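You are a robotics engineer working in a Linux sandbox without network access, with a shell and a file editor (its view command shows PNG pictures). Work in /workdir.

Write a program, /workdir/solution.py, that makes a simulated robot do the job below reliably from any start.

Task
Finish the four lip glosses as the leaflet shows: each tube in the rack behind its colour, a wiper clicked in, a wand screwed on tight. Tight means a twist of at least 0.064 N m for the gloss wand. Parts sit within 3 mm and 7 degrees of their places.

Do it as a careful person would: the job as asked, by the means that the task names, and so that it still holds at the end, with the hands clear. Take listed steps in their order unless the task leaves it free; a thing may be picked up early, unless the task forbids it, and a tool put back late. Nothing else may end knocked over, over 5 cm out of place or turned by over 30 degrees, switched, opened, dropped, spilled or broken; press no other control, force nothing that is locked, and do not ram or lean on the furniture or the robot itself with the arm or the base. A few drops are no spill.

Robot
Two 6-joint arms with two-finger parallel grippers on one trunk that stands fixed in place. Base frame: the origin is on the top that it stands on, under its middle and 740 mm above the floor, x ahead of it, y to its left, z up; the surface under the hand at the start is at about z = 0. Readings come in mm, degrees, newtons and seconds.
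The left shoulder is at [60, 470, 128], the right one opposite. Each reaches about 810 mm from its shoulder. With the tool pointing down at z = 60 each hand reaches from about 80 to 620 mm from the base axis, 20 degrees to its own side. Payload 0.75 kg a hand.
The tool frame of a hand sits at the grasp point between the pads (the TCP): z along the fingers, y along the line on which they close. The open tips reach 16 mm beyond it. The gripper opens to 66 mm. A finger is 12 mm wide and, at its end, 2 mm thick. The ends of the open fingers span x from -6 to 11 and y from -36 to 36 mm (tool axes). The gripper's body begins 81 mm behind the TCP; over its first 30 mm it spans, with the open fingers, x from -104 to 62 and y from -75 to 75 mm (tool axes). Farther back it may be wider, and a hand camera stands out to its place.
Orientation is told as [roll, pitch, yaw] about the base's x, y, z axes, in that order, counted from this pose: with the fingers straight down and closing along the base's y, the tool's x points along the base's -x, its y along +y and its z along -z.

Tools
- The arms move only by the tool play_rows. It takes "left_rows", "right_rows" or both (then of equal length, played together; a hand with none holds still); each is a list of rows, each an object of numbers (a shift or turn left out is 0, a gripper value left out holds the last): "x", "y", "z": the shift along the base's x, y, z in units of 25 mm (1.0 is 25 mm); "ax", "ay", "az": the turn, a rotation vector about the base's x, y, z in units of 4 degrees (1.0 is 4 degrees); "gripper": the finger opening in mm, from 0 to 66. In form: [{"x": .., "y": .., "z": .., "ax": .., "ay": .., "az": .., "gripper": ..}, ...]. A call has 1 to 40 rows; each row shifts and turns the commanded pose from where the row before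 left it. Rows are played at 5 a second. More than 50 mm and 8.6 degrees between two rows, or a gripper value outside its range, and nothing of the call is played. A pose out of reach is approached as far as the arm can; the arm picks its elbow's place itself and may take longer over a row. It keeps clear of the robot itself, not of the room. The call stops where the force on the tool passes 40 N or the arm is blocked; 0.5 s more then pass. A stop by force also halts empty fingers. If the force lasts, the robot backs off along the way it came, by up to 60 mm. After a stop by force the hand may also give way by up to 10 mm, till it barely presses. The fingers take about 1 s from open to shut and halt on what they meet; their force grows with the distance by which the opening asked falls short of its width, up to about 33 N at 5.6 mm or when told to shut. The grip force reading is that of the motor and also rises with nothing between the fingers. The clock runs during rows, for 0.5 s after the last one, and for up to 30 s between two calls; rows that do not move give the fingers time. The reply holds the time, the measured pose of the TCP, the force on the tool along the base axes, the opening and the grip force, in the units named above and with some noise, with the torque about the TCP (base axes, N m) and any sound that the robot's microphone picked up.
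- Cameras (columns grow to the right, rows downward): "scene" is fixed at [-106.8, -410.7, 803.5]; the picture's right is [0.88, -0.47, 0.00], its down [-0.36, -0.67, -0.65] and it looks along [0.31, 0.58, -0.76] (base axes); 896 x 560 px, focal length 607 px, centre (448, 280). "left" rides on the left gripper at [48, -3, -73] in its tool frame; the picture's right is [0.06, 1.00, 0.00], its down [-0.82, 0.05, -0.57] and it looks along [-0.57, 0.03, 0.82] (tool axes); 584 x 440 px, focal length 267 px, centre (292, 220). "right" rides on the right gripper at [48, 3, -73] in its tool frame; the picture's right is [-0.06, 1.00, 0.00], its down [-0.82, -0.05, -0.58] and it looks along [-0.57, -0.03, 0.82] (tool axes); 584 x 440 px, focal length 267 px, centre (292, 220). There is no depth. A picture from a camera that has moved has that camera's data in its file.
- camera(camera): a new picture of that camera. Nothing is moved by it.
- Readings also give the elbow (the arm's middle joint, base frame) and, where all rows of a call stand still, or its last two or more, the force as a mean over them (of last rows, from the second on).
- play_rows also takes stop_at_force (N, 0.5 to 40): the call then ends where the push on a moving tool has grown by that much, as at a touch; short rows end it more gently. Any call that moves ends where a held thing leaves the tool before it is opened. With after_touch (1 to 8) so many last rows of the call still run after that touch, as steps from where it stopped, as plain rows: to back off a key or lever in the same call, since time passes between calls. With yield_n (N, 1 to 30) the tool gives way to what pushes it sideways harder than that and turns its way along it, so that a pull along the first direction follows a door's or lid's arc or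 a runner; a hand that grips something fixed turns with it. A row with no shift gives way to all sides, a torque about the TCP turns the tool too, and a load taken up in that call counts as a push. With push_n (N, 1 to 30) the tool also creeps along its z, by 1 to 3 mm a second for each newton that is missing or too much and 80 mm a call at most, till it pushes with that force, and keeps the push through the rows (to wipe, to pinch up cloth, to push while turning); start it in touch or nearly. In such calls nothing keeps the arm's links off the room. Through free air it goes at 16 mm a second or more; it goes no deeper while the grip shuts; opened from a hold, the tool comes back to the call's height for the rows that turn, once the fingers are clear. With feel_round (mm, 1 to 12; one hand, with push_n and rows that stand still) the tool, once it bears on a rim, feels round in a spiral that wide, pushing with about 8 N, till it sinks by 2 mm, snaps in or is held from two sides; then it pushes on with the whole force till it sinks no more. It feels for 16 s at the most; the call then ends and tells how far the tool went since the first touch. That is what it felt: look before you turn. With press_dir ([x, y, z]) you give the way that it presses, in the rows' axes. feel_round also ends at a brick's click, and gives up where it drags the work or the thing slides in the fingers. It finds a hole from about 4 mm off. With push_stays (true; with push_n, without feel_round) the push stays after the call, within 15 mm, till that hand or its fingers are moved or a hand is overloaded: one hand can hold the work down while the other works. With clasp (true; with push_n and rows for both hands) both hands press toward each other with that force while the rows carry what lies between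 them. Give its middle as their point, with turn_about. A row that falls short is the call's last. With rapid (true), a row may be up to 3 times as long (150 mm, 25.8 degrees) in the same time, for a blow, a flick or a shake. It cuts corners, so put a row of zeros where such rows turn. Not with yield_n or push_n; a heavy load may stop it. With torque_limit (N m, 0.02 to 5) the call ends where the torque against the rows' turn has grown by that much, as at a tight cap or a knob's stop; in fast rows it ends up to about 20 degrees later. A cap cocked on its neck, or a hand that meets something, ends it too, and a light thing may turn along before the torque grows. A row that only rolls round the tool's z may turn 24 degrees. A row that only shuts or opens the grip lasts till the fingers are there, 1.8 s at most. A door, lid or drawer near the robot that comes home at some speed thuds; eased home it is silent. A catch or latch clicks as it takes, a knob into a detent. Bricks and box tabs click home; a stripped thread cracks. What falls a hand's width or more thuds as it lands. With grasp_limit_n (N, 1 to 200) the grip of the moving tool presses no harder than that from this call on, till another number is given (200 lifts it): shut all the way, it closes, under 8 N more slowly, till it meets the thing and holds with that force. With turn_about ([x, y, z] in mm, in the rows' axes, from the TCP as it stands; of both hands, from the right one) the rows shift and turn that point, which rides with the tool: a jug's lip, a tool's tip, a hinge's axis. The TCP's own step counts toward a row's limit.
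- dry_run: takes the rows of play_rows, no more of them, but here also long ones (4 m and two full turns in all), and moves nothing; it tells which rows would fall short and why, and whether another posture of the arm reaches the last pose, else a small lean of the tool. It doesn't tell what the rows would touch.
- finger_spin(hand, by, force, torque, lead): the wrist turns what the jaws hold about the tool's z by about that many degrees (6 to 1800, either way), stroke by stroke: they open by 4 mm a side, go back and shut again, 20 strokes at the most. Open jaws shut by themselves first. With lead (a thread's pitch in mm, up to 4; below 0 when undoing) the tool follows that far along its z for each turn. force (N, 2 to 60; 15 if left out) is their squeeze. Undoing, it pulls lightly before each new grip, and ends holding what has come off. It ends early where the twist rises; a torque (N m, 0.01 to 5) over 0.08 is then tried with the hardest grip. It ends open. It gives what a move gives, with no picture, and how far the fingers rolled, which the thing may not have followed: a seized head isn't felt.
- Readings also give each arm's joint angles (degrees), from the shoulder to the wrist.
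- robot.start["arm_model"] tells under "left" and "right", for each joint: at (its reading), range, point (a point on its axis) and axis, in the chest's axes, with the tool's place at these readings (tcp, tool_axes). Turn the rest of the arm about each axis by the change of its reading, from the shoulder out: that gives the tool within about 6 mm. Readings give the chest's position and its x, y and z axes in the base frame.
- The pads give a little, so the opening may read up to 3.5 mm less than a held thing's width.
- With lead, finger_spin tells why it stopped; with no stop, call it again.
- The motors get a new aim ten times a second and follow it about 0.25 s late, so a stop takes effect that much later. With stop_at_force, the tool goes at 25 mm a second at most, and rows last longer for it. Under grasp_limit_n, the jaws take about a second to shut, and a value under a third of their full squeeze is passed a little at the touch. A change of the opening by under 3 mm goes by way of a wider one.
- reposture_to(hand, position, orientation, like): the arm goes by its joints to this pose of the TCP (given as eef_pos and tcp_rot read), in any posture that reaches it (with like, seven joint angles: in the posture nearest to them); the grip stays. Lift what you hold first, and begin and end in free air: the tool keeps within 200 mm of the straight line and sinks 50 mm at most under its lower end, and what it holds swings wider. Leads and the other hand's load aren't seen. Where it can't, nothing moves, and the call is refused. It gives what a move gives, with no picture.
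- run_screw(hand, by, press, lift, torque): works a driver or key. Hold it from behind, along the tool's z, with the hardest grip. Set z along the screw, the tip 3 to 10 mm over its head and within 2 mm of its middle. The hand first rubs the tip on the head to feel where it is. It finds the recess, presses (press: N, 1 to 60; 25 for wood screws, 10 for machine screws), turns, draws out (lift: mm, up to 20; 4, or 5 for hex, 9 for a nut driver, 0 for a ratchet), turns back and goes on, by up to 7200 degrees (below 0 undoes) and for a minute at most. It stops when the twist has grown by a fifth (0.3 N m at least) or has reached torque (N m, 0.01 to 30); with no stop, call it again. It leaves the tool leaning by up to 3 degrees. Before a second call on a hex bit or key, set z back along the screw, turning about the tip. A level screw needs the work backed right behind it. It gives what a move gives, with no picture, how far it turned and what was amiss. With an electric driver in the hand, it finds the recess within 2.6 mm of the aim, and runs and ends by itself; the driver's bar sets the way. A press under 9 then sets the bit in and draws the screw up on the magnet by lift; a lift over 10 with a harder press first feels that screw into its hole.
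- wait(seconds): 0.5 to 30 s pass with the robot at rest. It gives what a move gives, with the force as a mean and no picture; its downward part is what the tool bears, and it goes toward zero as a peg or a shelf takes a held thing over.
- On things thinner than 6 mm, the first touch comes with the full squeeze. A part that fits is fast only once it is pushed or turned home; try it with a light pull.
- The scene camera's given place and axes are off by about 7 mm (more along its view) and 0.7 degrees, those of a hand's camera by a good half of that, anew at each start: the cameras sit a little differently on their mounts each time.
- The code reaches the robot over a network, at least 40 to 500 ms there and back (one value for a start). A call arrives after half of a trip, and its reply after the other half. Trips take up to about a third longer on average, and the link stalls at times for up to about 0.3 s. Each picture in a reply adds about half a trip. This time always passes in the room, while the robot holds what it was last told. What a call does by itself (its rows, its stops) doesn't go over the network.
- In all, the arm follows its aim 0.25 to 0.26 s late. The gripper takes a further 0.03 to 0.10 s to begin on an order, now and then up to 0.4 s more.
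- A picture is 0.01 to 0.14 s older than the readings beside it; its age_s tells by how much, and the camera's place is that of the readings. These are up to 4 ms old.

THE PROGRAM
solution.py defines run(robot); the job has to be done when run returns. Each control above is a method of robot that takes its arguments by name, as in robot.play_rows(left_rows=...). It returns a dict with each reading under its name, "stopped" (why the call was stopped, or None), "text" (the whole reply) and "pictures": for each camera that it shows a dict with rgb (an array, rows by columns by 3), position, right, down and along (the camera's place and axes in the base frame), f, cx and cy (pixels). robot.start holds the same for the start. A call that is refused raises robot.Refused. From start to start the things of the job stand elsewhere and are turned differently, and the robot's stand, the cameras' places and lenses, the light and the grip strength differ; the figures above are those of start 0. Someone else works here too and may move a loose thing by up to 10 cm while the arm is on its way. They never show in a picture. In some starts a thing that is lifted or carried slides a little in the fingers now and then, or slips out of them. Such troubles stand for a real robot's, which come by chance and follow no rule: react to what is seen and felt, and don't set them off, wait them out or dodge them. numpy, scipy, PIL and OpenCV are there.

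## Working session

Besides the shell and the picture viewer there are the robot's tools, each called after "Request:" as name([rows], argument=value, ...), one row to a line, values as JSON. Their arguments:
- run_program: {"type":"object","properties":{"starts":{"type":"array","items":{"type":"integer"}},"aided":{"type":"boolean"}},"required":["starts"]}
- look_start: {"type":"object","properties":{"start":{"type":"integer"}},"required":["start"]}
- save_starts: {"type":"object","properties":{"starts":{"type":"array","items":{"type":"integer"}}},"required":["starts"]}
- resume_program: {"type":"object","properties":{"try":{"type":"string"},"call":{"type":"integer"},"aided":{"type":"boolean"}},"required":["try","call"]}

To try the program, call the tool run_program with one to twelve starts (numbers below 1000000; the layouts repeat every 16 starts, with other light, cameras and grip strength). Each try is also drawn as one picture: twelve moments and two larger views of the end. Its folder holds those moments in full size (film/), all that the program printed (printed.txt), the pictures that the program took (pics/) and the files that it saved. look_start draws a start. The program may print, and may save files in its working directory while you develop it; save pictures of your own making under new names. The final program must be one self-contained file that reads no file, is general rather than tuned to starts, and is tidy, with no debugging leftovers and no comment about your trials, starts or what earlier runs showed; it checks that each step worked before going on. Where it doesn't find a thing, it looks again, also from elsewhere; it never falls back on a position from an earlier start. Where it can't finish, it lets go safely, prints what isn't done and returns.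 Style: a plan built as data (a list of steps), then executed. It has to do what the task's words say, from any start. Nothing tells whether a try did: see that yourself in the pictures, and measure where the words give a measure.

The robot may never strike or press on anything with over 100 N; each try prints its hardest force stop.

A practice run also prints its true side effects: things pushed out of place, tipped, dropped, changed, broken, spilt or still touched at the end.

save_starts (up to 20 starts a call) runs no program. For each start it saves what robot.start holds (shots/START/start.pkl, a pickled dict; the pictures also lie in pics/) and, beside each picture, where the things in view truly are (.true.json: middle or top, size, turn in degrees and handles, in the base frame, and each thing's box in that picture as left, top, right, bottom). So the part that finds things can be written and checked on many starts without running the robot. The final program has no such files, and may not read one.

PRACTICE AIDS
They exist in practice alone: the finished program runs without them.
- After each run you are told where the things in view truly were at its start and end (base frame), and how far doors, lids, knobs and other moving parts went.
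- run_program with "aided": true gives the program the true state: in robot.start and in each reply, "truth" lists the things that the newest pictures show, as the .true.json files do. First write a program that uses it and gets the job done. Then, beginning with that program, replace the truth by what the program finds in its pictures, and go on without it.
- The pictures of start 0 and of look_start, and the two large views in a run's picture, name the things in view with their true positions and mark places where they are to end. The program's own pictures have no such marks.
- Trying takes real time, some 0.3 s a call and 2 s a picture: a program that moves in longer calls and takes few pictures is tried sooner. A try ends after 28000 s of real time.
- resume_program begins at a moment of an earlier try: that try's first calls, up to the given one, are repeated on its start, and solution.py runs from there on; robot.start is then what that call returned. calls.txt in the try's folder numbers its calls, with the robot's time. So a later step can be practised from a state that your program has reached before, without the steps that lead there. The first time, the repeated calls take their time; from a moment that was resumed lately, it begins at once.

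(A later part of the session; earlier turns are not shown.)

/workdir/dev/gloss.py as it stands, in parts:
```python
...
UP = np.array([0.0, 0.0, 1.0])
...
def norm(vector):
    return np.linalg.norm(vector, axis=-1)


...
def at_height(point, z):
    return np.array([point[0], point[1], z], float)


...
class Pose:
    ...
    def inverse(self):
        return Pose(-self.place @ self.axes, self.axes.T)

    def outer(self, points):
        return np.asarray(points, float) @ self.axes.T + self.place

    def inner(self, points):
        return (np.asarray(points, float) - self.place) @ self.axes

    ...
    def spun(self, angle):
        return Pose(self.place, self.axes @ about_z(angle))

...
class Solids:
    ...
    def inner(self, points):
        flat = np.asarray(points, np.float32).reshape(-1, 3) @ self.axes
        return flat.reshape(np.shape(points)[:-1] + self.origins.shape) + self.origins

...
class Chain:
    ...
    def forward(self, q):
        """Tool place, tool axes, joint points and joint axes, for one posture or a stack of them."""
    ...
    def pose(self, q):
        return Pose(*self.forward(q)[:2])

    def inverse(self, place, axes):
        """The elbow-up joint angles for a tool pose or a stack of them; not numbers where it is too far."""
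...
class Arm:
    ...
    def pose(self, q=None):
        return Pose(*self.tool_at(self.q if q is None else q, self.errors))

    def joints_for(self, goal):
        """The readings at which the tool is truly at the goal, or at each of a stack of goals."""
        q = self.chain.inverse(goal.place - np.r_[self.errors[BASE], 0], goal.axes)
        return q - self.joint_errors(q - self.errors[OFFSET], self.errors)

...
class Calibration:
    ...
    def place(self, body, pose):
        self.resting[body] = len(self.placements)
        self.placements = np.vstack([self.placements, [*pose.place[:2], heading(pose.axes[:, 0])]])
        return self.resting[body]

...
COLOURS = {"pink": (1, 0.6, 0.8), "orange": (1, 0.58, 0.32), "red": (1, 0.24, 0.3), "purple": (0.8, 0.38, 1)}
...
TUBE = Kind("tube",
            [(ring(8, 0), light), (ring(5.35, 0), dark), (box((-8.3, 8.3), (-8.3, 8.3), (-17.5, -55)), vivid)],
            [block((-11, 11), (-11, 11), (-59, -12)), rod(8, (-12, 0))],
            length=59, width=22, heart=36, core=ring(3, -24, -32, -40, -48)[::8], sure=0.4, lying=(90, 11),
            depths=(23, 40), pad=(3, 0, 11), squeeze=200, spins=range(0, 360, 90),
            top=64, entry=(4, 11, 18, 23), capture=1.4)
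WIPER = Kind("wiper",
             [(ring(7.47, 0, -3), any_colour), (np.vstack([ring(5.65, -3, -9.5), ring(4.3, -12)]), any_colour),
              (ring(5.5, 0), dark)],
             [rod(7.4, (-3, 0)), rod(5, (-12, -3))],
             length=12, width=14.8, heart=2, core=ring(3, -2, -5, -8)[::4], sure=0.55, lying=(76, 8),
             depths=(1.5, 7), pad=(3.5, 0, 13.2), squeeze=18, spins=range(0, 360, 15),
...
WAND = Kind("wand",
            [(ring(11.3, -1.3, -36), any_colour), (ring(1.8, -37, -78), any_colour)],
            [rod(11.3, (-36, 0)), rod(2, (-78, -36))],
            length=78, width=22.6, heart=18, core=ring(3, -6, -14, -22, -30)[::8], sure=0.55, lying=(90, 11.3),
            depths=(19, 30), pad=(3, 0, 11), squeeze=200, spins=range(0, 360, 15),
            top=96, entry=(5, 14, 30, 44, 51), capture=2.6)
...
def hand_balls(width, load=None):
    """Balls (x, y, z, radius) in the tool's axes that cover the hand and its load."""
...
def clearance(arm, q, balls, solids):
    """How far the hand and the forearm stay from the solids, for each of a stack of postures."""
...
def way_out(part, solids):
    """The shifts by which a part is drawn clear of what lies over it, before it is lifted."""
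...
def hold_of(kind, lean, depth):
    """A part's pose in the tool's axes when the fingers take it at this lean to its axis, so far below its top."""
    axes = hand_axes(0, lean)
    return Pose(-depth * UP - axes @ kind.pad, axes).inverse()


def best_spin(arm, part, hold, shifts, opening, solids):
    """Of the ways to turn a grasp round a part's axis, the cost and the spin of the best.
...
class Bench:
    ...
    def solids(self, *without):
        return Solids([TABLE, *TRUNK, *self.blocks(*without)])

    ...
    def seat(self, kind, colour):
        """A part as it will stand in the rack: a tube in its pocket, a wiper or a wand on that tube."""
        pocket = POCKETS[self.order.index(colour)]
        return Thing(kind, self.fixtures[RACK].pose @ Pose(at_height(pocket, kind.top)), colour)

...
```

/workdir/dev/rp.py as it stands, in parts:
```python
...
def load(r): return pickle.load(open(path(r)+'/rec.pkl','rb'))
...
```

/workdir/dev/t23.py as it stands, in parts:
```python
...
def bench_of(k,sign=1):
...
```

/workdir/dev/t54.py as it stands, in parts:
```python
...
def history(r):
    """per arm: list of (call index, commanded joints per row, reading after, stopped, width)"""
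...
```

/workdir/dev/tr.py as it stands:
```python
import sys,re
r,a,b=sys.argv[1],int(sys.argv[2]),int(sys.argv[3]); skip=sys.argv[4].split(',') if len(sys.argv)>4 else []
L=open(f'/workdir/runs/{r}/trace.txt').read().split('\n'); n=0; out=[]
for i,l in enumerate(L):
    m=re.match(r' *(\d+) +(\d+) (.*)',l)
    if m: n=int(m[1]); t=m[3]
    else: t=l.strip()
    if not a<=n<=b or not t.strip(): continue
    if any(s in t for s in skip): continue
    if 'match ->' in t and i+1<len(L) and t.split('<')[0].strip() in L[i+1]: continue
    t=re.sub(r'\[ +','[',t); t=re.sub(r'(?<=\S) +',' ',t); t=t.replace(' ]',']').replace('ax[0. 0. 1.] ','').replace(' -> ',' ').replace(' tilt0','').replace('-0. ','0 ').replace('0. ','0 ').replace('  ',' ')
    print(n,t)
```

View /tmp/s.png

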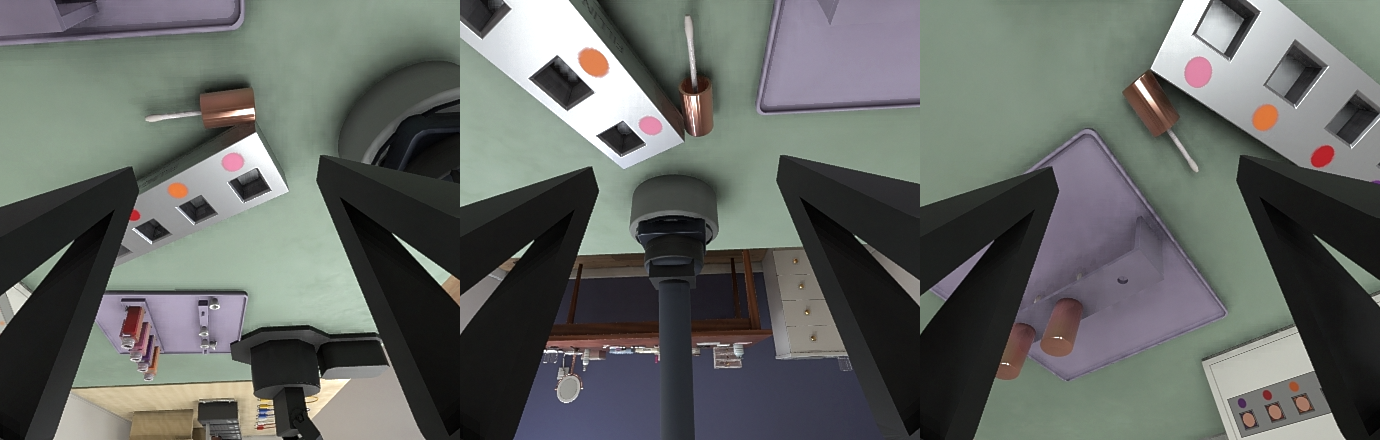

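```bash
cd /workdir/dev; export OMP_NUM_THREADS=1; cat > t58.py <<'EOF'
from t23 import *
for full in (0,1,2):
    B=bench_of(1)
    for col in COLOURS:
        for K in (TUBE,WIPER,WAND)[:[0,2,3][full]]:
            if not(K is WAND and col=='pink'): B.mounted[K,col]=B.seat(K,col)
    w=[p for p in B.loose if p.kind is WAND and p.stray][0]; S=B.solids(w); print(full,w.pose.place,way_out(w,S))
    for depth,op in ((19,28.6),(30,28.6),(30,33.6),(46,12),(54,12),(62,12)):
        out=[]
        for lean in (25,50,65,80,90,105,120,135,-50,-65,-80,-90,-105,-120,-135):
            for arm in B.arms:
                h=hold_of(WAND,lean,depth); c,s=best_spin(arm,w,h,[0*UP],op,S)
                if np.isfinite(c): out.append((c,arm.name[0],lean,s,clearance(arm,arm.joints_for(w.pose.spun(s)@h.inverse()),hand_balls(op),S)))
        print('  ',depth,op,['%.1f %s l%d s%d gap%.1f'%o for o in sorted(out)[:4]])
EOF
python t58.py; python tr.py 019_start49 520 665 'match,settle' | cut -c1-200 | head -40
```

```text
0 [120.1  -31.72  12.  ] [array([0., 0., 0.])]
   19 28.6 ['18.8 r l90 s330 gap-0.8', '22.8 r l105 s345 gap-1.1', '27.0 l l105 s345 gap-1.1', '62.9 r l-65 s150 gap-2.3']
   30 28.6 ['5.5 r l105 s345 gap1.4', '6.1 r l90 s345 gap0.9', '7.1 r l-80 s165 gap0.5', '9.3 r l120 s0 gap-0.0']
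   30 33.6 ['7.2 r l105 s345 gap0.5', '12.1 l l105 s345 gap0.5', '27.7 r l90 s345 gap-1.3', '31.3 l l90 s345 gap-1.3']
   46 12 ['2.3 r l-90 s180 gap6.6', '2.4 r l90 s0 gap6.6', '2.6 r l-80 s180 gap5.8', '2.8 l l-90 s180 gap6.6']
   54 12 ['2.3 r l-90 s180 gap6.6', '2.4 r l90 s0 gap6.6', '2.6 r l-80 s180 gap5.8', '2.7 r l80 s0 gap5.9']
   62 12 ['2.3 r l-90 s180 gap6.6', '2.4 r l90 s0 gap6.6', '2.6 r l-80 s180 gap5.8', '2.7 r l80 s0 gap5.9']
1 [120.1  -31.72  12.  ] [array([0., 0., 0.])]
   19 28.6 ['18.8 r l90 s330 gap-0.8', '22.8 r l105 s345 gap-1.1', '27.0 l l105 s345 gap-1.1', '62.9 r l-65 s150 gap-2.3']
   30 28.6 ['5.5 r l105 s345 gap1.4', '6.1 r l90 s345 gap0.9', '7.1 r l-80 s165 gap0.5', '9.8 l l90 s345 gap0.9']
   30 33.6 ['7.2 r l105 s345 gap0.5', '12.1 l l105 s345 gap0.5', '27.7 r l90 s345 gap-1.3', '31.3 l l90 s345 gap-1.3']
   46 12 ['3.0 r l90 s345 gap4.8', '6.2 r l80 s345 gap0.9', '7.1 l l90 s345 gap4.8', '7.2 r l-65 s165 gap0.6']
   54 12 ['3.3 r l80 s345 gap4.1', '3.8 r l90 s345 gap3.1', '6.4 l l80 s345 gap4.1', '7.2 r l-65 s165 gap0.6']
   62 12 ['3.3 r l80 s345 gap4.1', '4.9 r l-65 s165 gap2.2', '5.8 r l105 s0 gap1.3', '6.3 l l105 s0 gap1.3']
2 [120.1  -31.72  12.  ] [array([0., 0., 0.])]
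   19 28.6 ['18.8 r l90 s330 gap-0.8', '22.8 r l105 s345 gap-1.1', '27.0 l l105 s345 gap-1.1', '62.9 r l-65 s150 gap-2.3']
   30 28.6 ['5.5 r l105 s345 gap1.4', '6.1 r l90 s345 gap0.9', '7.1 r l-80 s165 gap0.5', '9.8 l l90 s345 gap0.9']
   30 33.6 ['7.2 r l105 s345 gap0.5', '12.1 l l105 s345 gap0.5', '27.7 r l90 s345 gap-1.3', '31.3 l l90 s345 gap-1.3']
   46 12 ['3.0 r l90 s345 gap4.8', '6.2 r l80 s345 gap0.9', '7.1 l l90 s345 gap4.8', '7.2 r l-65 s165 gap0.6']
   54 12 ['3.3 r l80 s345 gap4.1', '3.8 r l90 s345 gap3.1', '6.4 l l80 s345 gap4.1', '7.2 r l-65 s165 gap0.6']
   62 12 ['3.3 r l80 s345 gap4.1', '4.9 r l-65 s165 gap2.2', '6.5 l l80 s345 gap4.1', '6.6 l l-65 s165 gap2.2']
524   grip (0, 200): 22.1
525  find_seat right pink
527   check_load P[1.5 0 -7.4][-0.04 0.01 -1.]
527   see_rack P[201.7 55.5 -1.7][0 0 1.]
527  see_seat RAISED Trouble('the right hand has no free way to [128. 30 183.]')
527  let_go right
528   grip (0, 200): 22.1
528   set_down right
530    check_load P[3.3 0.2 -9.][0 0.01 -1.]
541    let_in True off [-0.4 1.7 1.7]
542    grip (32.6,): 32.9
543   release <wand [225.7 -220.7 92.7] ax[-0.01 -0.01 1.] err[0 -0.3 1.7]>
543 mount RAISED Trouble('the right hand has no free way to [128. 30 183.]')
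543 survey 0
577  examine wand [139.3 -30 12.]
584  examine 3 views, last loose <wand [121.4 -30.9 11.2] ax[-1. -0.03 -0.02] err[1.4 -1.9 -0.1] tilt90>
584  examine wand [225.9 -220.5 74.7]
590  examine 3 views, last loose <wand [226.3 -220.1 92.6] err[0.3 -0.1 1.6]>
590 survey 
590 <rack [200.5 54.5 0.] err[2.5 -0.5 -0.5]>
590 <tube tray [260.7 345.6 0.] ax[0 0 1.] err[4.7 -0.4 2.5]>
590 <wand tray [246.1 -195.5 0.] ax[0 0 1.] err[1.1 -0.5 -14.5]>
590 <leaflet [428. 68. 0.] err[-94. 1. -119.5]>
590 <wand [225.1 -276.5 90.8] err[0.1 -0.5 -0.2]>
590 <wand [226. -168.4 90.4] err[1. -0.4 -0.6]>
590 <wand [121.4 -30.9 11.2] ax[-1. -0.03 -0.02] err[1.4 -1.9 -0.1] tilt90> stray
590 <wand [226.3 -220.1 92.6] err[0.3 -0.1 1.6]> stray
590 [0.4 0.02 -0.45 -0.21 -0.92 0.45 0.07 0.14 0 0.36 -0.96 3.44 -1.42 -0.41 0.23 -0.2]
590 [-0.82 0.04 -0.63 1.17 1.27 -3.76 0.06 0.12 0 -0.36 -2.78 0.87 1.27 -0.56 -0.2 -0.04]
590 mount wand pink
590  choose_grasp cost 2.7 right <wand [226.3 -220.1 92.6] err[0.3 -0.1 1.6]> lean -0 spin 150 n1 open 34
590  take cost 2.7 right <wand [226.3 -220.1 92.6] err[0.3 -0.1 1.6]> lean -0 spin 150 n1 open 34
598   grip (0, 200): 21.9
599  find_seat right pink
601   check_load P[3. -0.3 -8.3][0 0 -1.]
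601   see_rack P[200.4 55. -0.9][0 0 1.]
603   check_load P[3.2 -0.3 -8.5][0.01 0 -1.]
603   see_rack P[200.5 55.4 -1.][0 0 1.]
603  see_seat P[126.3 27.1 95.][0 0 1.]
609  let_in False off [1.4 -0.3 26.8]
```

```bash
cd /workdir/dev; export OMP_NUM_THREADS=1; cat > t59.py <<'EOF'
from t54 import *
import re
def seg(P,a,b):
    t=np.clip((P-a)@(b-a)/norm(b-a)**2,0,1); return norm(P-a-t[:,None]*(b-a))
rows=[]
for r in sorted(glob.glob('/workdir/runs/019_*')+glob.glob('/workdir/runs/018_*')):
    A,H=history(r); D=load(r)
    for h in H:
        a=A[h]
        for e in H[h]:
            t=D['log'][e['i']][2]['text']; meet='meet the robot' in t
            q=e['q']; p=a.chain.pose(q); P=p.outer(hand_balls(30)[:,:3]); pts=a.chain.forward(q)[2]
            col=seg(P,at_height(a.shoulder,0),a.shoulder).min(); up=seg(P,pts[1],pts[2]).min(); post=norm(P[:,:2]).min()
            if meet or min(col,up)<105 or q[2]>148: rows.append((meet,r[-2:],e['i'],h[0],q.round(),round(col),round(up),round(post),p.place.round(),(e['Q'][-1]-q).round(1),re.findall(r'[^.]*meet the robot[^.]*',t)[:1]))
M=[x for x in rows if x[0]]; print(len(M),len(rows))
for x in M: print(*x[1:10])
print(M[0][10],M[-1][10])
print('not met, closest'); seen=set()
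for x in sorted([x for x in rows if not x[0]],key=lambda x:min(x[5],x[6]))[:60]:
    if (x[1],x[2]//30) not in seen: seen.add((x[1],x[2]//30)); print(*x[1:10])
EOF
python t59.py
```

```text
12 161
48 505 l [  3. -29. 151.   0.  58. -84.] 89 89 390 [222. 461.  60.] [-0.   1.6  0.6 -0.3 -2.4  0.7]
49 411 l [ 33. -25. 149.   0.  58. -64.] 87 87 311 [203. 378.  59.] [-0.1  1.6  0.7  0.2 -2.4 -0.1]
54 272 l [ -1. -29. 150.   2.  60. -89.] 90 91 399 [222. 469.  65.] [ 0.5  2.   1.7 -0.1 -3.9  0.7]
55 360 l [-19. -16. 155.  41.  52.  52.] 99 99 441 [244. 425.  35.] [ 0.7  2.7  0.7  1.6 -2.  -2. ]
55 361 l [-19. -16. 155.  41.  52.  52.] 99 99 441 [244. 425.  35.] [ 0.2  2.7  0.6  1.7 -1.8 -2.7]
55 362 l [-19. -16. 155.  40.  52.  52.] 99 99 440 [244. 425.  35.] [ 0.2  2.6  0.6  1.7 -1.9 -2.7]
55 363 l [-19. -16. 155.  40.  52.  52.] 99 99 440 [243. 425.  35.] [ 0.2  2.7  0.6  1.7 -1.8 -2.7]
55 364 l [-19. -16. 156.  41.  52.  52.] 99 99 440 [243. 425.  35.] [-0.3  2.7  0.5  1.7 -1.8 -2.7]
55 365 l [-19. -17. 156.  41.  52.  52.] 98 99 440 [243. 424.  35.] [-0.3  2.7  0.5  1.7 -1.8 -2.7]
55 366 l [-19. -16. 155.  40.  52.  52.] 99 99 440 [243. 424.  35.] [-0.3  2.6  0.5  1.7 -1.8 -2.7]
55 367 l [-19. -16. 156.  40.  52.  52.] 98 99 440 [243. 424.  35.] [-0.3  2.6  0.5  1.7 -1.8 -2.7]
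55 368 l [-19. -16. 156.  40.  52.  52.] 98 98 440 [243. 424.  35.] [-0.5  2.7  0.5  1.7 -1.8 -2.7]
["8]\nleft hand out of reach, approached as far as the arm can: row 7 (row 7: the arm would meet the robot's body; short by 6"] ["3]\nleft hand out of reach, approached as far as the arm can: row 2 (row 2: the arm would meet the robot's body; short by 4"]
not met, closest
49 1222 r [-107.  -51.  151.   22.   89. -107.] 49 43 490 [ 109. -563.  129.] [-1.1 -0.6  0.   0.7  0.1 -0.9]
49 1291 r [-106.  -54.  151.   23.   89. -104.] 50 43 483 [ 117. -557.  131.] [ 1.2 -0.3  0.1  0.2 -0.9  0.8]
59 56 r [ 89. -58. 152. -23.  85.  91.] 57 46 323 [ 138. -393.  129.] [-1.4  0.8 -0.7 -0.2 -0.7 -0.8]
61 620 r [-37. -69. 154.  -8.  74.  25.] 46 46 456 [ 134. -559.  131.] [-0.7 -0.1 -0.1  0.6 -0.3 -0.6]
55 58 r [ -6. -58. 153. -27.  82.  86.] 57 47 461 [ 141. -569.  136.] [-0.7 -0.  -0.3 -0.2 -0.3 -0.7]
49 1282 r [-113.  -47.  149.   21.   88. -113.] 52 49 500 [  94. -573.  130.] [-0.3 -0.1 -0.1  0.6 -0.1  0.1]
55 353 l [ 53. -63. 154. -16.  75.  58.] 55 50 352 [169. 415. 127.] [ 0.3 -0.4  0.2 -0.3 -0.4  0.2]
55 71 l [ 50. -64. 154. -15.  74.  54.] 53 52 357 [170. 418. 128.] [ 1.6 -0.2  0.2 -1.   0.   1.6]
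58 543 r [ -74.  -37.  145.   12.   92. -137.] 70 53 471 [ 125. -541.  128.] [-0.2 -0.2 -0.2  0.6  0.1  0. ]
49 1018 r [ -1. -36. 144. -14.  92. 153.] 74 54 455 [ 151. -521.  132.] [0.4 0.4 0.3 0.2 0.5 0.1]
49 967 r [ -9. -42. 147. -15.  90.  92.] 65 55 450 [ 136. -534.  126.] [ 0.3 -0.1 -0.2 -0.4  0.3  0.8]
49 71 l [ 84. -44. 148. -23.  88. 117.] 58 56 287 [147. 392. 133.] [ 0.1  0.1 -0.2 -0.1 -0.4  0.4]
49 1022 r [ -73.  -40.  146.   16.   90. -132.] 68 57 465 [ 140. -537.  130.] [-0.8  0.4 -0.3  0.1  0.4 -1. ]
49 1232 r [ -4. -35. 143. -15.  92. 150.] 76 58 461 [ 151. -527.  132.] [-0.2  0.5 -0.9  0.1  0.1  0.1]
49 1105 r [-26. -45. 145. -10.  85. 129.] 67 59 479 [ 143. -547.  132.] [-0.8 -0.4 -0.7  0.5 -0.2 -1.3]
49 1170 r [ -58.  -34.  143.   12.   92. -147.] 77 59 476 [ 145. -529.  129.] [ 0.5 -0.1  0.1  0.2 -0.8  0.5]
49 1154 r [-103.  -37.  145.   16.   90. -133.] 73 62 502 [  93. -576.  130.] [-0.6  0.  -0.3  0.4  0.1 -0.1]
55 414 l [ 63. -44. 148. -21.  79. 100.] 69 69 309 [176. 395. 127.] [ 0.9 -0.1 -0.2 -0.5  0.2  0.7]
59 538 r [125. -50. 150. -21.  72.  71.] 73 69 232 [  39. -318.  133.] [ 1.   0.4 -0.1 -0.9 -0.1  1.6]
49 448 l [ 17. -21. 152.   4.  57.   9.] 84 86 380 [194. 415.  35.] [ 0.8  0.1 -0.1  0.  -0.2  0.6]
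49 450 l [ 18. -18. 153.   4.  54.   9.] 84 87 379 [193. 415.  23.] [ 0.6 -0.2 -0.2 -0.   0.   0.4]
```

```bash
cd /workdir/dev; export OMP_NUM_THREADS=1; cat >> t59.py <<'EOF'
print('shoulder in tool axes')
ch={'l':A['left'].chain,'r':A['right'].chain}; seen=set()
for x in sorted(rows,key=lambda x:(not x[0],norm(ch[x[3]].pose(x[4]).inner(ch[x[3]].shoulder)-[0,0,-100])))[:70]:
    c=ch[x[3]]; s=c.pose(x[4]).inner(c.shoulder)
    if (x[0],x[1],x[2]//10) not in seen: seen.add((x[0],x[1],x[2]//10)); print(x[0],x[1],x[2],s.round(),'flat %.0f'%norm(s[:2]),'base',c.pose(x[4]).inner(at_height(c.shoulder,60)).round(),x[4])
EOF
python t59.py | sed -n '/shoulder in tool/,$p' | head -30
```

```text
shoulder in tool axes
True 48 505 [  17. -160.  -68.] flat 161 base [  17. -160.    0.] [  3. -29. 151.   0.  58. -84.]
True 54 272 [  10. -161.  -60.] flat 161 base [  12. -160.    8.] [ -1. -29. 150.   2.  60. -89.]
True 55 367 [ -14.  166. -124.] flat 167 base [-49. 168. -66.] [-19. -16. 156.  40.  52.  52.]
True 49 411 [  75. -154.  -64.] flat 171 base [  74. -152.    3.] [ 33. -25. 149.   0.  58. -64.]
False 61 620 [106. -21. -39.] flat 108 base [132. -23.  24.] [-37. -69. 154.  -8.  74.  25.]
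False 55 353 [ 97.  58. -43.] flat 113 base [121.  62.  21.] [ 53. -63. 154. -16.  75.  58.]
False 55 71 [100.  56. -44.] flat 114 base [124.  60.  20.] [ 50. -64. 154. -15.  74.  54.]
False 58 545 [117. -11. -46.] flat 117 base [147.  -5.  15.] [-20. -67. 154. -21.  76.  40.]
False 59 56 [ 74. -80. -28.] flat 109 base [101. -81.  35.] [ 89. -58. 152. -23.  85.  91.]
False 49 1222 [ 50.  88. -18.] flat 102 base [78. 85. 44.] [-107.  -51.  151.   22.   89. -107.]
False 49 1291 [ 58.  86. -19.] flat 104 base [85. 86. 43.] [-106.  -54.  151.   23.   89. -104.]
False 55 58 [ 91. -76. -41.] flat 119 base [122. -77.  19.] [ -6. -58. 153. -27.  82.  86.]
False 49 1172 [ 96. -46. -15.] flat 106 base [109. -46.  52.] [-25. -59. 150.  -7.  80.  39.]
False 49 1282 [ 36. 103. -11.] flat 109 base [ 63. 101.  52.] [-113.  -47.  149.   21.   88. -113.]
False 49 1026 [ 72. -83. -11.] flat 110 base [ 86. -85.  55.] [-26. -56. 149. -10.  81.  68.]
False 49 967 [ 52. -83.   6.] flat 98 base [ 70. -66.  70.] [ -9. -42. 147. -15.  90.  92.]
False 49 1107 [115.  26. -16.] flat 118 base [127.  27.  51.] [-48. -56. 149.   2.  77. -16.]
False 49 71 [ 35. 112. -10.] flat 117 base [ 64. 111.  51.] [ 84. -44. 148. -23.  88. 117.]
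False 61 618 [  3. 100.  11.] flat 100 base [ 0. 99. 79.] [-25. -51. 146.  -2.  86. -84.]
False 59 538 [109. -94. -42.] flat 144 base [134. -94.  21.] [125. -50. 150. -21.  72.  71.]
False 49 1154 [-16. 106.  12.] flat 107 base [ 12. 103.  75.] [-103.  -37.  145.   16.   90. -133.]
False 58 552 [  18. -119.   -0.] flat 120 base [  50. -121.   60.] [-22. -41. 146. -24.  91. 129.]
False 55 414 [ 54. 124. -23.] flat 136 base [ 78. 124.  41.] [ 63. -44. 148. -21.  79. 100.]
False 49 1018 [-51. -87.  21.] flat 101 base [-23. -90.  83.] [ -1. -36. 144. -14.  92. 153.]
False 49 446 [150.  35. -60.] flat 154 base [139.  37.   7.] [ 17. -23. 151.   4.  61.   8.]
False 49 1231 [ 39. -85.  29.] flat 94 base [ 46. -60.  92.] [-20. -34. 143.  -8.  92.  85.]
False 54 276 [   6. -160.  -92.] flat 160 base [   7. -160.  -24.] [ -1. -25. 154.   1.  51. -89.]
False 49 450 [155.  38. -82.] flat 160 base [144.  40. -15.] [ 18. -18. 153.   4.  54.   9.]
False 59 474 [ 157.  -38. -103.] flat 162 base [157. -58. -38.] [ 12. -25. 155.  22.  51. -11.]
```

```bash
cd /workdir/dev; export OMP_NUM_THREADS=1; python tr.py 019_start55 285 470 'match,<tube,<wand,tray,leaflet,check_load,see_' | cut -c1-190 | grep -v "^[0-9]* \[" | head -60
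```

```text
290  settle [0.2 0.2 0.5 0.1 0.3 0.]
292  call left STOP None f[2.7, -5.5, 12.4] heard snap
293 mount wiper purple
293   take cost 32.5 left <wiper [236. 417.3 7.2] ax[-0.08 0.98 0.19] err[1.5 1.4 -5.9] tilt77> lean -80 spin 180 n1 open 26
298    settle [-0.7 0.4 0.5 0.2 0.1 -0.3]
308     call left STOP stopped in row 2 (left hand): the force on the tool passed its limit a f[-1.9, 1.2, 6.0] heard None
308    settle RAISED Trouble('the left arm was stopped: stopped in row 2 (left hand): the force on the tool passed its limit at 40 N (the readings are from after the stop); the commanded pos
308   take RAISED Trouble('the left arm was stopped: stopped in row 2 (left hand): the force on the tool passed its limit at 40 N (the readings are from after the stop); the commanded pose i
308  choose_grasp RAISED Trouble('the left arm was stopped: stopped in row 2 (left hand): the force on the tool passed its limit at 40 N (the readings are from after the stop); the commanded
308 mount RAISED Trouble('the left arm was stopped: stopped in row 2 (left hand): the force on the tool passed its limit at 40 N (the readings are from after the stop); the commanded pose is
308 survey 0
342  examine wand [231. -239.5 15.9]
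348  examine wiper [237.1 412.6 6.5]
355  examine 3 views, last loose <wiper [236.5 416.9 12.1] ax[-0.04 0.98 0.2] err[0.8 1. -1.1] tilt77>
355 survey 
355 <rack [267.5 9. 0.] ax[0 0 1.] err[-1.5 1. -0.5]>
355 mount wiper purple
355  choose_grasp cost 12.6 left <wiper [236.5 416.9 12.1] ax[-0.04 0.98 0.2] err[0.8 1. -1.1] tilt77> lean 50 spin 0 n1 open 26
355  take cost 12.6 left <wiper [236.5 416.9 12.1] ax[-0.04 0.98 0.2] err[0.8 1. -1.1] tilt77> lean 50 spin 0 n1 open 26
359   settle [0.9 0.5 -0.3 0.3 -0.5 2.4]
369   settle [0.6 -0.4 -8.1 -0.3 0 -0.3]
370   grip (0, 18): 4.6
371   grip (25.8,): 26.1
371  take RAISED Trouble('the fingers shut to 4.6 mm, not on the wiper')
371 mount RAISED Trouble('the fingers shut to 4.6 mm, not on the wiper')
371 survey 20
405  examine wand [230.4 -239.7 16.2]
411  examine wiper [237. 415.7 11.5]
419  examine 3 views, last loose <wiper [240.1 417.2 13.4] ax[0.13 0.97 0.22] err[1.3 1.4 0.1] tilt74>
419 survey 
419 <rack [267.5 8.9 0.] ax[0 0 1.] err[-1.5 0.9 -0.5]>
419 mount wiper purple
419  choose_grasp cost 10.7 left <wiper [240.1 417.2 13.4] ax[0.13 0.97 0.22] err[1.3 1.4 0.1] tilt74> lean 40 spin 0 n1 open 26
419  take cost 10.7 left <wiper [240.1 417.2 13.4] ax[0.13 0.97 0.22] err[1.3 1.4 0.1] tilt74> lean 40 spin 0 n1 open 26
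423   settle [1.2 0.4 -0.5 0.2 0.3 -1.2]
425   settle [0.4 0.5 -0.6 0.2 -0.1 -0.3]
426   grip (0, 18): 14.8
427  find_seat left purple
437   settle [0.2 -0.7 0.1 -0.2 -0.1 0.2]
438  let_in False off [0.4 0 7.7]
446   settle [-0.3 0.4 -0.3 0 0.2 0.]
449  let_in True off [0.2 -0.6 1.1]
450   grip (24.8,): 24.7
451  release <wiper [274.2 -70 69.] err[-1.8 1. 0.]>
453 click wiper purple
461  settle [0.1 -0.4 0.9 0 -0.1 -0.1]
462  call right STOP None f[2.3, 2.9, 3.6] heard snap
463 mount wand pink
467   settle [-0.4 0.2 0.4 0.1 0.1 -0.3]
```

```bash
cd /workdir/dev; export OMP_NUM_THREADS=1; ls /tmp/rows.pkl || python t53.py >/dev/null; python - <<'EOF'
import pickle,numpy as np,itertools
np.set_printoptions(precision=1,suppress=True,linewidth=200)
R=pickle.load(open('/tmp/rows.pkl','rb'))
for kind in('tube','wiper','wand'):
    print(kind)
    for k,g in itertools.groupby([r for r in R if r['kind']==kind],key=lambda r:r['k']):
        g=list(g); out=[]
        for c,gg in itertools.groupby(g,key=lambda r:r['col']):
            gg=list(gg); m=np.mean([r['rel'] for r in gg],0); out.append('%4.1f,%4.1f,%4.1f s%.2f n%d'%(*m,np.mean([r['slope'][0] for r in gg]),len(gg)))
        print(' ',k,' | '.join(out))
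EOF
```

```text
/tmp/rows.pkl
tube
  48  2.8,-0.1,-2.5 s0.21 n8 |  2.7,-0.8,-2.2 s0.49 n8 |  2.1,-0.3,-0.1 s0.38 n2 |  1.9,-0.1, 0.3 s0.70 n3
  49 -0.7, 1.5, 1.6 s0.01 n3 |  0.8, 1.0,-0.2 s0.15 n4 |  0.4, 1.1, 0.6 s0.15 n8 |  0.0, 0.5, 0.8 s0.16 n1
  51 -1.0, 0.4, 1.3 s0.27 n3 | -0.0, 0.6, 0.7 s0.17 n3 |  0.2, 0.8, 0.3 s0.17 n2 |  0.4, 0.9,-0.0 s0.16 n1
  52  0.0,-0.6, 0.9 s0.30 n1 |  0.2,-0.4, 0.5 s0.30 n1 | -0.1,-0.8, 1.4 s0.31 n1 | -0.6,-1.4,-0.8 s0.03 n1
  53  1.0, 0.9,-0.7 s-0.01 n4 |  0.1, 0.8,-0.5 s0.01 n1 |  1.2, 0.5, 0.0 s0.53 n8 | -0.7, 1.1, 1.6 s0.48 n1
  54  2.2, 0.1, 0.0 s-0.00 n2 |  1.9, 0.6,-0.9 s0.41 n1 |  0.6, 0.8,-0.2 s0.42 n1 |  0.2, 1.4, 0.4 s0.69 n1
  55  1.8,-0.5,-0.4 s0.01 n1 |  0.8,-0.4,-0.5 s0.39 n1 |  0.9,-0.4, 0.8 s0.41 n1 | -2.5,-0.7, 2.3 s0.83 n1
  58  1.6,-0.8,-0.4 s0.12 n2 |  1.4,-0.9,-1.4 s0.11 n1 |  1.4,-1.0,-0.0 s0.12 n1 |  0.3,-0.6, 0.8 s0.13 n4
  59 -0.7, 0.1, 1.1 s0.24 n2 |  0.6,-0.6,-0.3 s0.13 n1 |  1.3,-0.6, 0.2 s0.13 n1 |  1.6,-0.7,-0.5 s0.15 n2
  60  0.4, 0.6, 0.1 s0.70 n4 |  0.6, 0.2, 0.8 s-0.01 n2 | -0.0, 0.5, 1.5 s0.00 n5 | -0.2, 0.5, 0.8 s0.12 n4
  61 -1.5,-0.3, 1.1 s0.81 n2 | -0.1,-0.2, 1.2 s0.44 n2 | -0.8,-0.3, 1.2 s0.05 n1 |  0.5,-0.0, 1.7 s0.05 n1
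  62 -0.3, 1.1, 1.8 s0.78 n8 |  0.5, 0.6, 1.4 s0.50 n1 |  1.6,-0.3,-2.9 s0.24 n4 |  1.2,-0.1, 0.1 s0.25 n2
wiper
  48  0.2, 0.4,-1.4 s0.14 n1 | -1.4, 0.2, 1.7 s0.15 n2 | -1.1,-0.0, 0.7 s0.17 n1 | -0.3, 0.1, 0.6 s0.14 n1
  49 -0.8, 0.0, 1.9 s0.18 n1 | -0.9, 0.7, 0.5 s0.16 n2 | -0.7,-0.6, 0.9 s0.16 n1 | -2.0, 0.7, 1.7 s0.84 n1
  51 -2.9, 0.5, 2.7 s0.89 n1 | -0.9,-0.4, 2.0 s0.22 n1 |  0.4,-0.5,-0.6 s0.21 n1 | -0.6, 0.4, 0.4 s0.21 n4
  52 -0.7,-0.6, 0.5 s0.21 n1 | -1.5,-0.3, 0.6 s0.20 n1 | -0.9,-0.5, 0.6 s0.19 n1 | -0.9,-0.7, 1.5 s0.20 n1
  53 -1.1,-0.2, 0.8 s0.15 n2 | -0.7, 0.5, 0.0 s0.16 n1 | -0.5, 0.8, 0.3 s0.12 n1 | -0.5, 0.1, 0.1 s0.27 n1
  54 -0.4, 0.0, 1.0 s0.20 n1 | -1.3,-0.3, 1.2 s0.19 n1 | -0.8,-0.1, 0.8 s0.18 n1 | -1.2,-0.0, 1.8 s0.19 n1
  55 -0.7,-0.6, 1.0 s0.16 n1 | -0.4,-0.2, 0.9 s0.17 n2 | -0.2, 0.9, 0.6 s0.17 n1 | -1.4,-0.3, 0.9 s0.86 n2
  58 -1.3,-1.0, 1.5 s0.15 n1 | -0.6,-0.4, 1.7 s0.15 n1 | -0.6,-0.4, 1.4 s0.15 n1 | -1.5,-0.2, 2.1 s0.15 n1
  59 -0.6,-0.5, 0.8 s0.35 n1 | -0.6,-0.4, 0.1 s0.18 n1 |  0.2,-0.7, 0.3 s0.16 n1 | -1.5,-0.4, 0.8 s0.18 n1
  60 -0.1,-0.9,-0.0 s0.13 n3 | -0.7,-0.2, 0.9 s0.17 n5 | -0.6, 0.2, 1.4 s0.15 n3 | -0.1,-0.6, 0.7 s0.16 n1
  61 -2.2,-0.2, 1.0 s0.56 n1 | -0.8,-0.2, 1.2 s0.18 n1 | -1.5,-0.0, 1.5 s0.19 n3 | -0.9,-0.7, 1.7 s0.20 n1
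  62  0.6, 0.1,-0.8 s0.73 n2 | -0.4,-0.1, 0.7 s0.26 n3 |  0.1, 0.3,-0.1 s0.11 n6 |  0.4, 0.0, 0.0 s0.13 n1
wand
  48  1.0,-0.6,-2.7 s0.34 n1 | -1.7, 0.3, 0.1 s1.28 n1 |  0.6,-0.2,-0.3 s0.70 n1 | -0.4, 0.2,-1.0 s0.59 n1
  49  0.2,-0.5,-0.4 s0.25 n2 |  0.4, 0.1,-0.5 s0.34 n2 |  0.1,-0.3,-0.9 s0.45 n1
  51  1.3,-0.9,-1.0 s1.53 n1 |  0.3,-0.7,-0.6 s0.26 n2 | -0.5, 0.0,-0.8 s0.48 n4 | -0.0,-0.2,-0.1 s0.59 n1
  52 -0.9,-0.5, 0.0 s0.62 n1 |  1.0,-0.3,-0.9 s0.91 n2 |  1.1, 0.7,-2.0 s0.82 n1 |  0.0, 0.3,-1.2 s1.56 n1
  53  1.3, 0.8,-1.8 s0.27 n4 |  0.8, 0.1,-1.8 s0.29 n1 |  0.4,-0.8,-1.9 s0.31 n1 | -0.1,-0.2,-0.9 s1.35 n1
  54 -1.8,-0.5,-0.0 s1.26 n1 | -0.1,-0.2,-1.3 s0.49 n1 |  1.1, 0.4,-1.5 s0.62 n1 |  0.3, 0.1,-1.7 s0.37 n2
  55 -1.9,-0.1, 0.6 s1.12 n1 |  0.3,-0.1,-1.4 s0.40 n1 |  0.3, 1.3,-1.5 s0.30 n1 |  0.3, 0.9,-2.7 s0.28 n1
  58  1.5, 0.4,-2.7 s0.23 n1 | -0.2, 0.5,-1.2 s0.36 n1 |  1.0, 0.5,-1.2 s0.47 n1 | -1.8,-0.1, 0.7 s1.31 n1
  59  0.5, 0.5,-2.6 s0.28 n1 |  0.6, 0.1,-1.3 s0.23 n1 |  0.5, 1.1,-0.0 s0.33 n1 |  0.9,-0.6,-0.8 s1.32 n1
  60  0.9,-1.0,-1.5 s0.24 n1 | -0.0,-1.3,-0.9 s0.24 n1 | -0.1,-0.7,-0.4 s0.34 n3 | -0.0,-0.8,-0.9 s0.58 n3
  61  0.7,-0.0,-4.0 s0.27 n3 |  1.7, 0.2,-4.1 s0.37 n1 |  1.8,-0.3,-5.2 s0.37 n1
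  62 -0.7,-0.1,-1.5 s0.26 n1 |  0.8, 0.1,-3.9 s0.29 n1 |  0.9, 0.1,-1.7 s0.13 n2 |  1.8,-0.8,-3.3 s0.31 n1
```

```bash
cd /workdir/dev; export OMP_NUM_THREADS=1; python t23.py 0 1 2 3 4 5 6 7 > /tmp/t23_old_a.txt & python t23.py 8 9 10 11 12 13 14 15 > /tmp/t23_old_b.txt; wait; cat /tmp/t23_old_a.txt /tmp/t23_old_b.txt; python -c "
import pickle;s=pickle.load(open('/workdir/shots/0/start.pkl','rb'));print(s['arm_model']['left']['range'])"
```

```text
Still running in the background as job /tmp/bash_jobs.1000/8c7b6f661bc9 (pid 7140).
```

```bash
cat /tmp/t23_old_a.txt /tmp/t23_old_b.txt
```

```text
0 1 L-0:2 L-0:3 L-0:2 L-0:3 | L-0:2 L-0:2 L-0:2 L-0:3 | L10:5* R50:11*d L30:8 R30:7 | l280 l280 l280 l280 30s
1 1 L-0:3 L-0:3 L-0:2 L-0:2 | L-0:3* L-0:2 L-0:2 (shunt L-80:3* to ([94.0, 160.0, 8.0], [-1.0, 0.0, 0.2]) 13) L40:10* | R-0:3 R10:4 R20:6 (shunt R90:21*n to ([259.0, -400.0, 11.0], [1.0, 0.0, 0.0]) 13) R50:10* | l70 l280 l280 l280 187s
2 1 L-0:4 L-0:3 L-0:3 L-0:3 | L-0:4 L-0:3 L-0:2 L-0:2 | R10:4 R10:5 R10:5 R10:6 | l280 l280 l280 l280 26s
3 1 L10:5 L-0:4 L-0:3 L-0:3 | L10:4 L-0:3 L-0:3 FAIL no wiper for | R-0:2 R-0:3 R20:5 (shunt R-90:5* to ([160.0, 34.0, 11.0], [-0.5, 0.9, 0.0]) 17) L55:13* | r280 r280 l280 l280 94s
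3 -1 L10:5 L-0:4 L-0:3 L-0:3 | L10:4 L-0:3 L-0:3 FAIL no wiper for | R55:16* R-0:3 R20:5 R20:8 | r280 r280 l280 l280 22s
4 1 L-0:4 L-0:3 L-0:3 L-0:2 | L-0:3 L-0:3 L-0:2 L-0:2 | L40:8 R40:9 R40:9 (shunt R80:5*d to ([221.0, 40.0, 11.0], [-1.0, 0.0, 0.0]) 14) L50:10* | l280 l280 l280 l280 78s
5 1 L-0:3 L-0:3 L-0:4 L10:5 | L-0:2 L-0:3 L-0:3 L10:4 | R-0:3 R-0:3 R-0:3 (shunt R90:2*d to ([101.0, -160.0, 11.0], [-1.0, 0.0, 0.0]) 13) R50:10* | l180 l280 r280 r280 78s
8 1 L-0:3 L-0:3 L-0:3 L-0:3 | L-0:3* L-0:2 L-0:2 L-0:3 | R20:5 R20:6 R20:6 R20:6 | l280 l280 l280 l280 33s
9 1 L-0:3 L-0:4 L10:6 L30:9 | L-0:5* L-0:4 L10:5 L20:6 | R20:5 R-0:3 R-0:2 R-0:2 | l280 r280 r280 r280 29s
10 1 L-0:3 L-0:3 L-0:3 L-0:3 | L-0:2 L-0:2 L-0:3 L-0:3 | R-0:3 R10:4 R20:6 (shunt R90:2* to ([61.0, -160.0, 11.0], [-1.0, 0.0, 0.0]) 14) R50:11* | l280 l280 l280 l280 101s
10 -1 L-0:3 L-0:3 L-0:3 L-0:3 | L-0:2 L-0:2 L-0:3 L-0:3 | R-0:3 R10:4 R20:6 (shunt R-90:2* to ([259.0, -80.0, 11.0], [1.0, 0.0, 0.0]) 14) R50:12* | l280 l280 l280 l280 95s
11 1 L10:5 L-0:4 L-0:3 L-0:3 | L10:5* L-0:3 L-0:3 L-0:2 | R-0:2 R-0:3 R10:4 (shunt R-90:5* to ([120.0, 74.0, 11.0], [-0.5, 0.9, 0.0]) 16) L50:13* | r280 r280 l280 l280 106s
12 1 L-0:4 L-0:3 L-0:3 L-0:3 | L10:7* L-0:3 L-0:3 L-0:3 | R-0:2 R-0:3 R10:4 R20:6 | r280 l280 l280 l280 26s
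13 1 L20:6 L-0:4 L-0:3 L-0:2 | L10:5 L-0:3 L-0:2 L-0:2 | R-0:3 R10:4 R10:5 (shunt R-105:4* to ([66.0, -260.0, 11.0], [-0.9, 0.5, 0.0]) 13) R50:10* | r280 l280 l280 l280 90s
13 -1 L20:6 L-0:4 L-0:3 L-0:2 | L10:5 L-0:3 L-0:2 L-0:2 | R50:10* R10:4 R10:5 R20:6 | r280 l280 l280 l280 22s
14 1 L20:8 L10:6 L-0:3 L-0:3 | L20:6 L10:5 L-0:3 L-0:3 | R-0:3* R-0:2 R-0:3 R-0:3 | r280 r280 r280 l280 23s
15 1 L-0:4 L10:5 L10:5 L20:6 | L-0:3 L-0:4 L10:5 L20:6 | R-0:2 R-0:2 R-0:2 R-0:2 | r160 r280 r280 r280 25s
```

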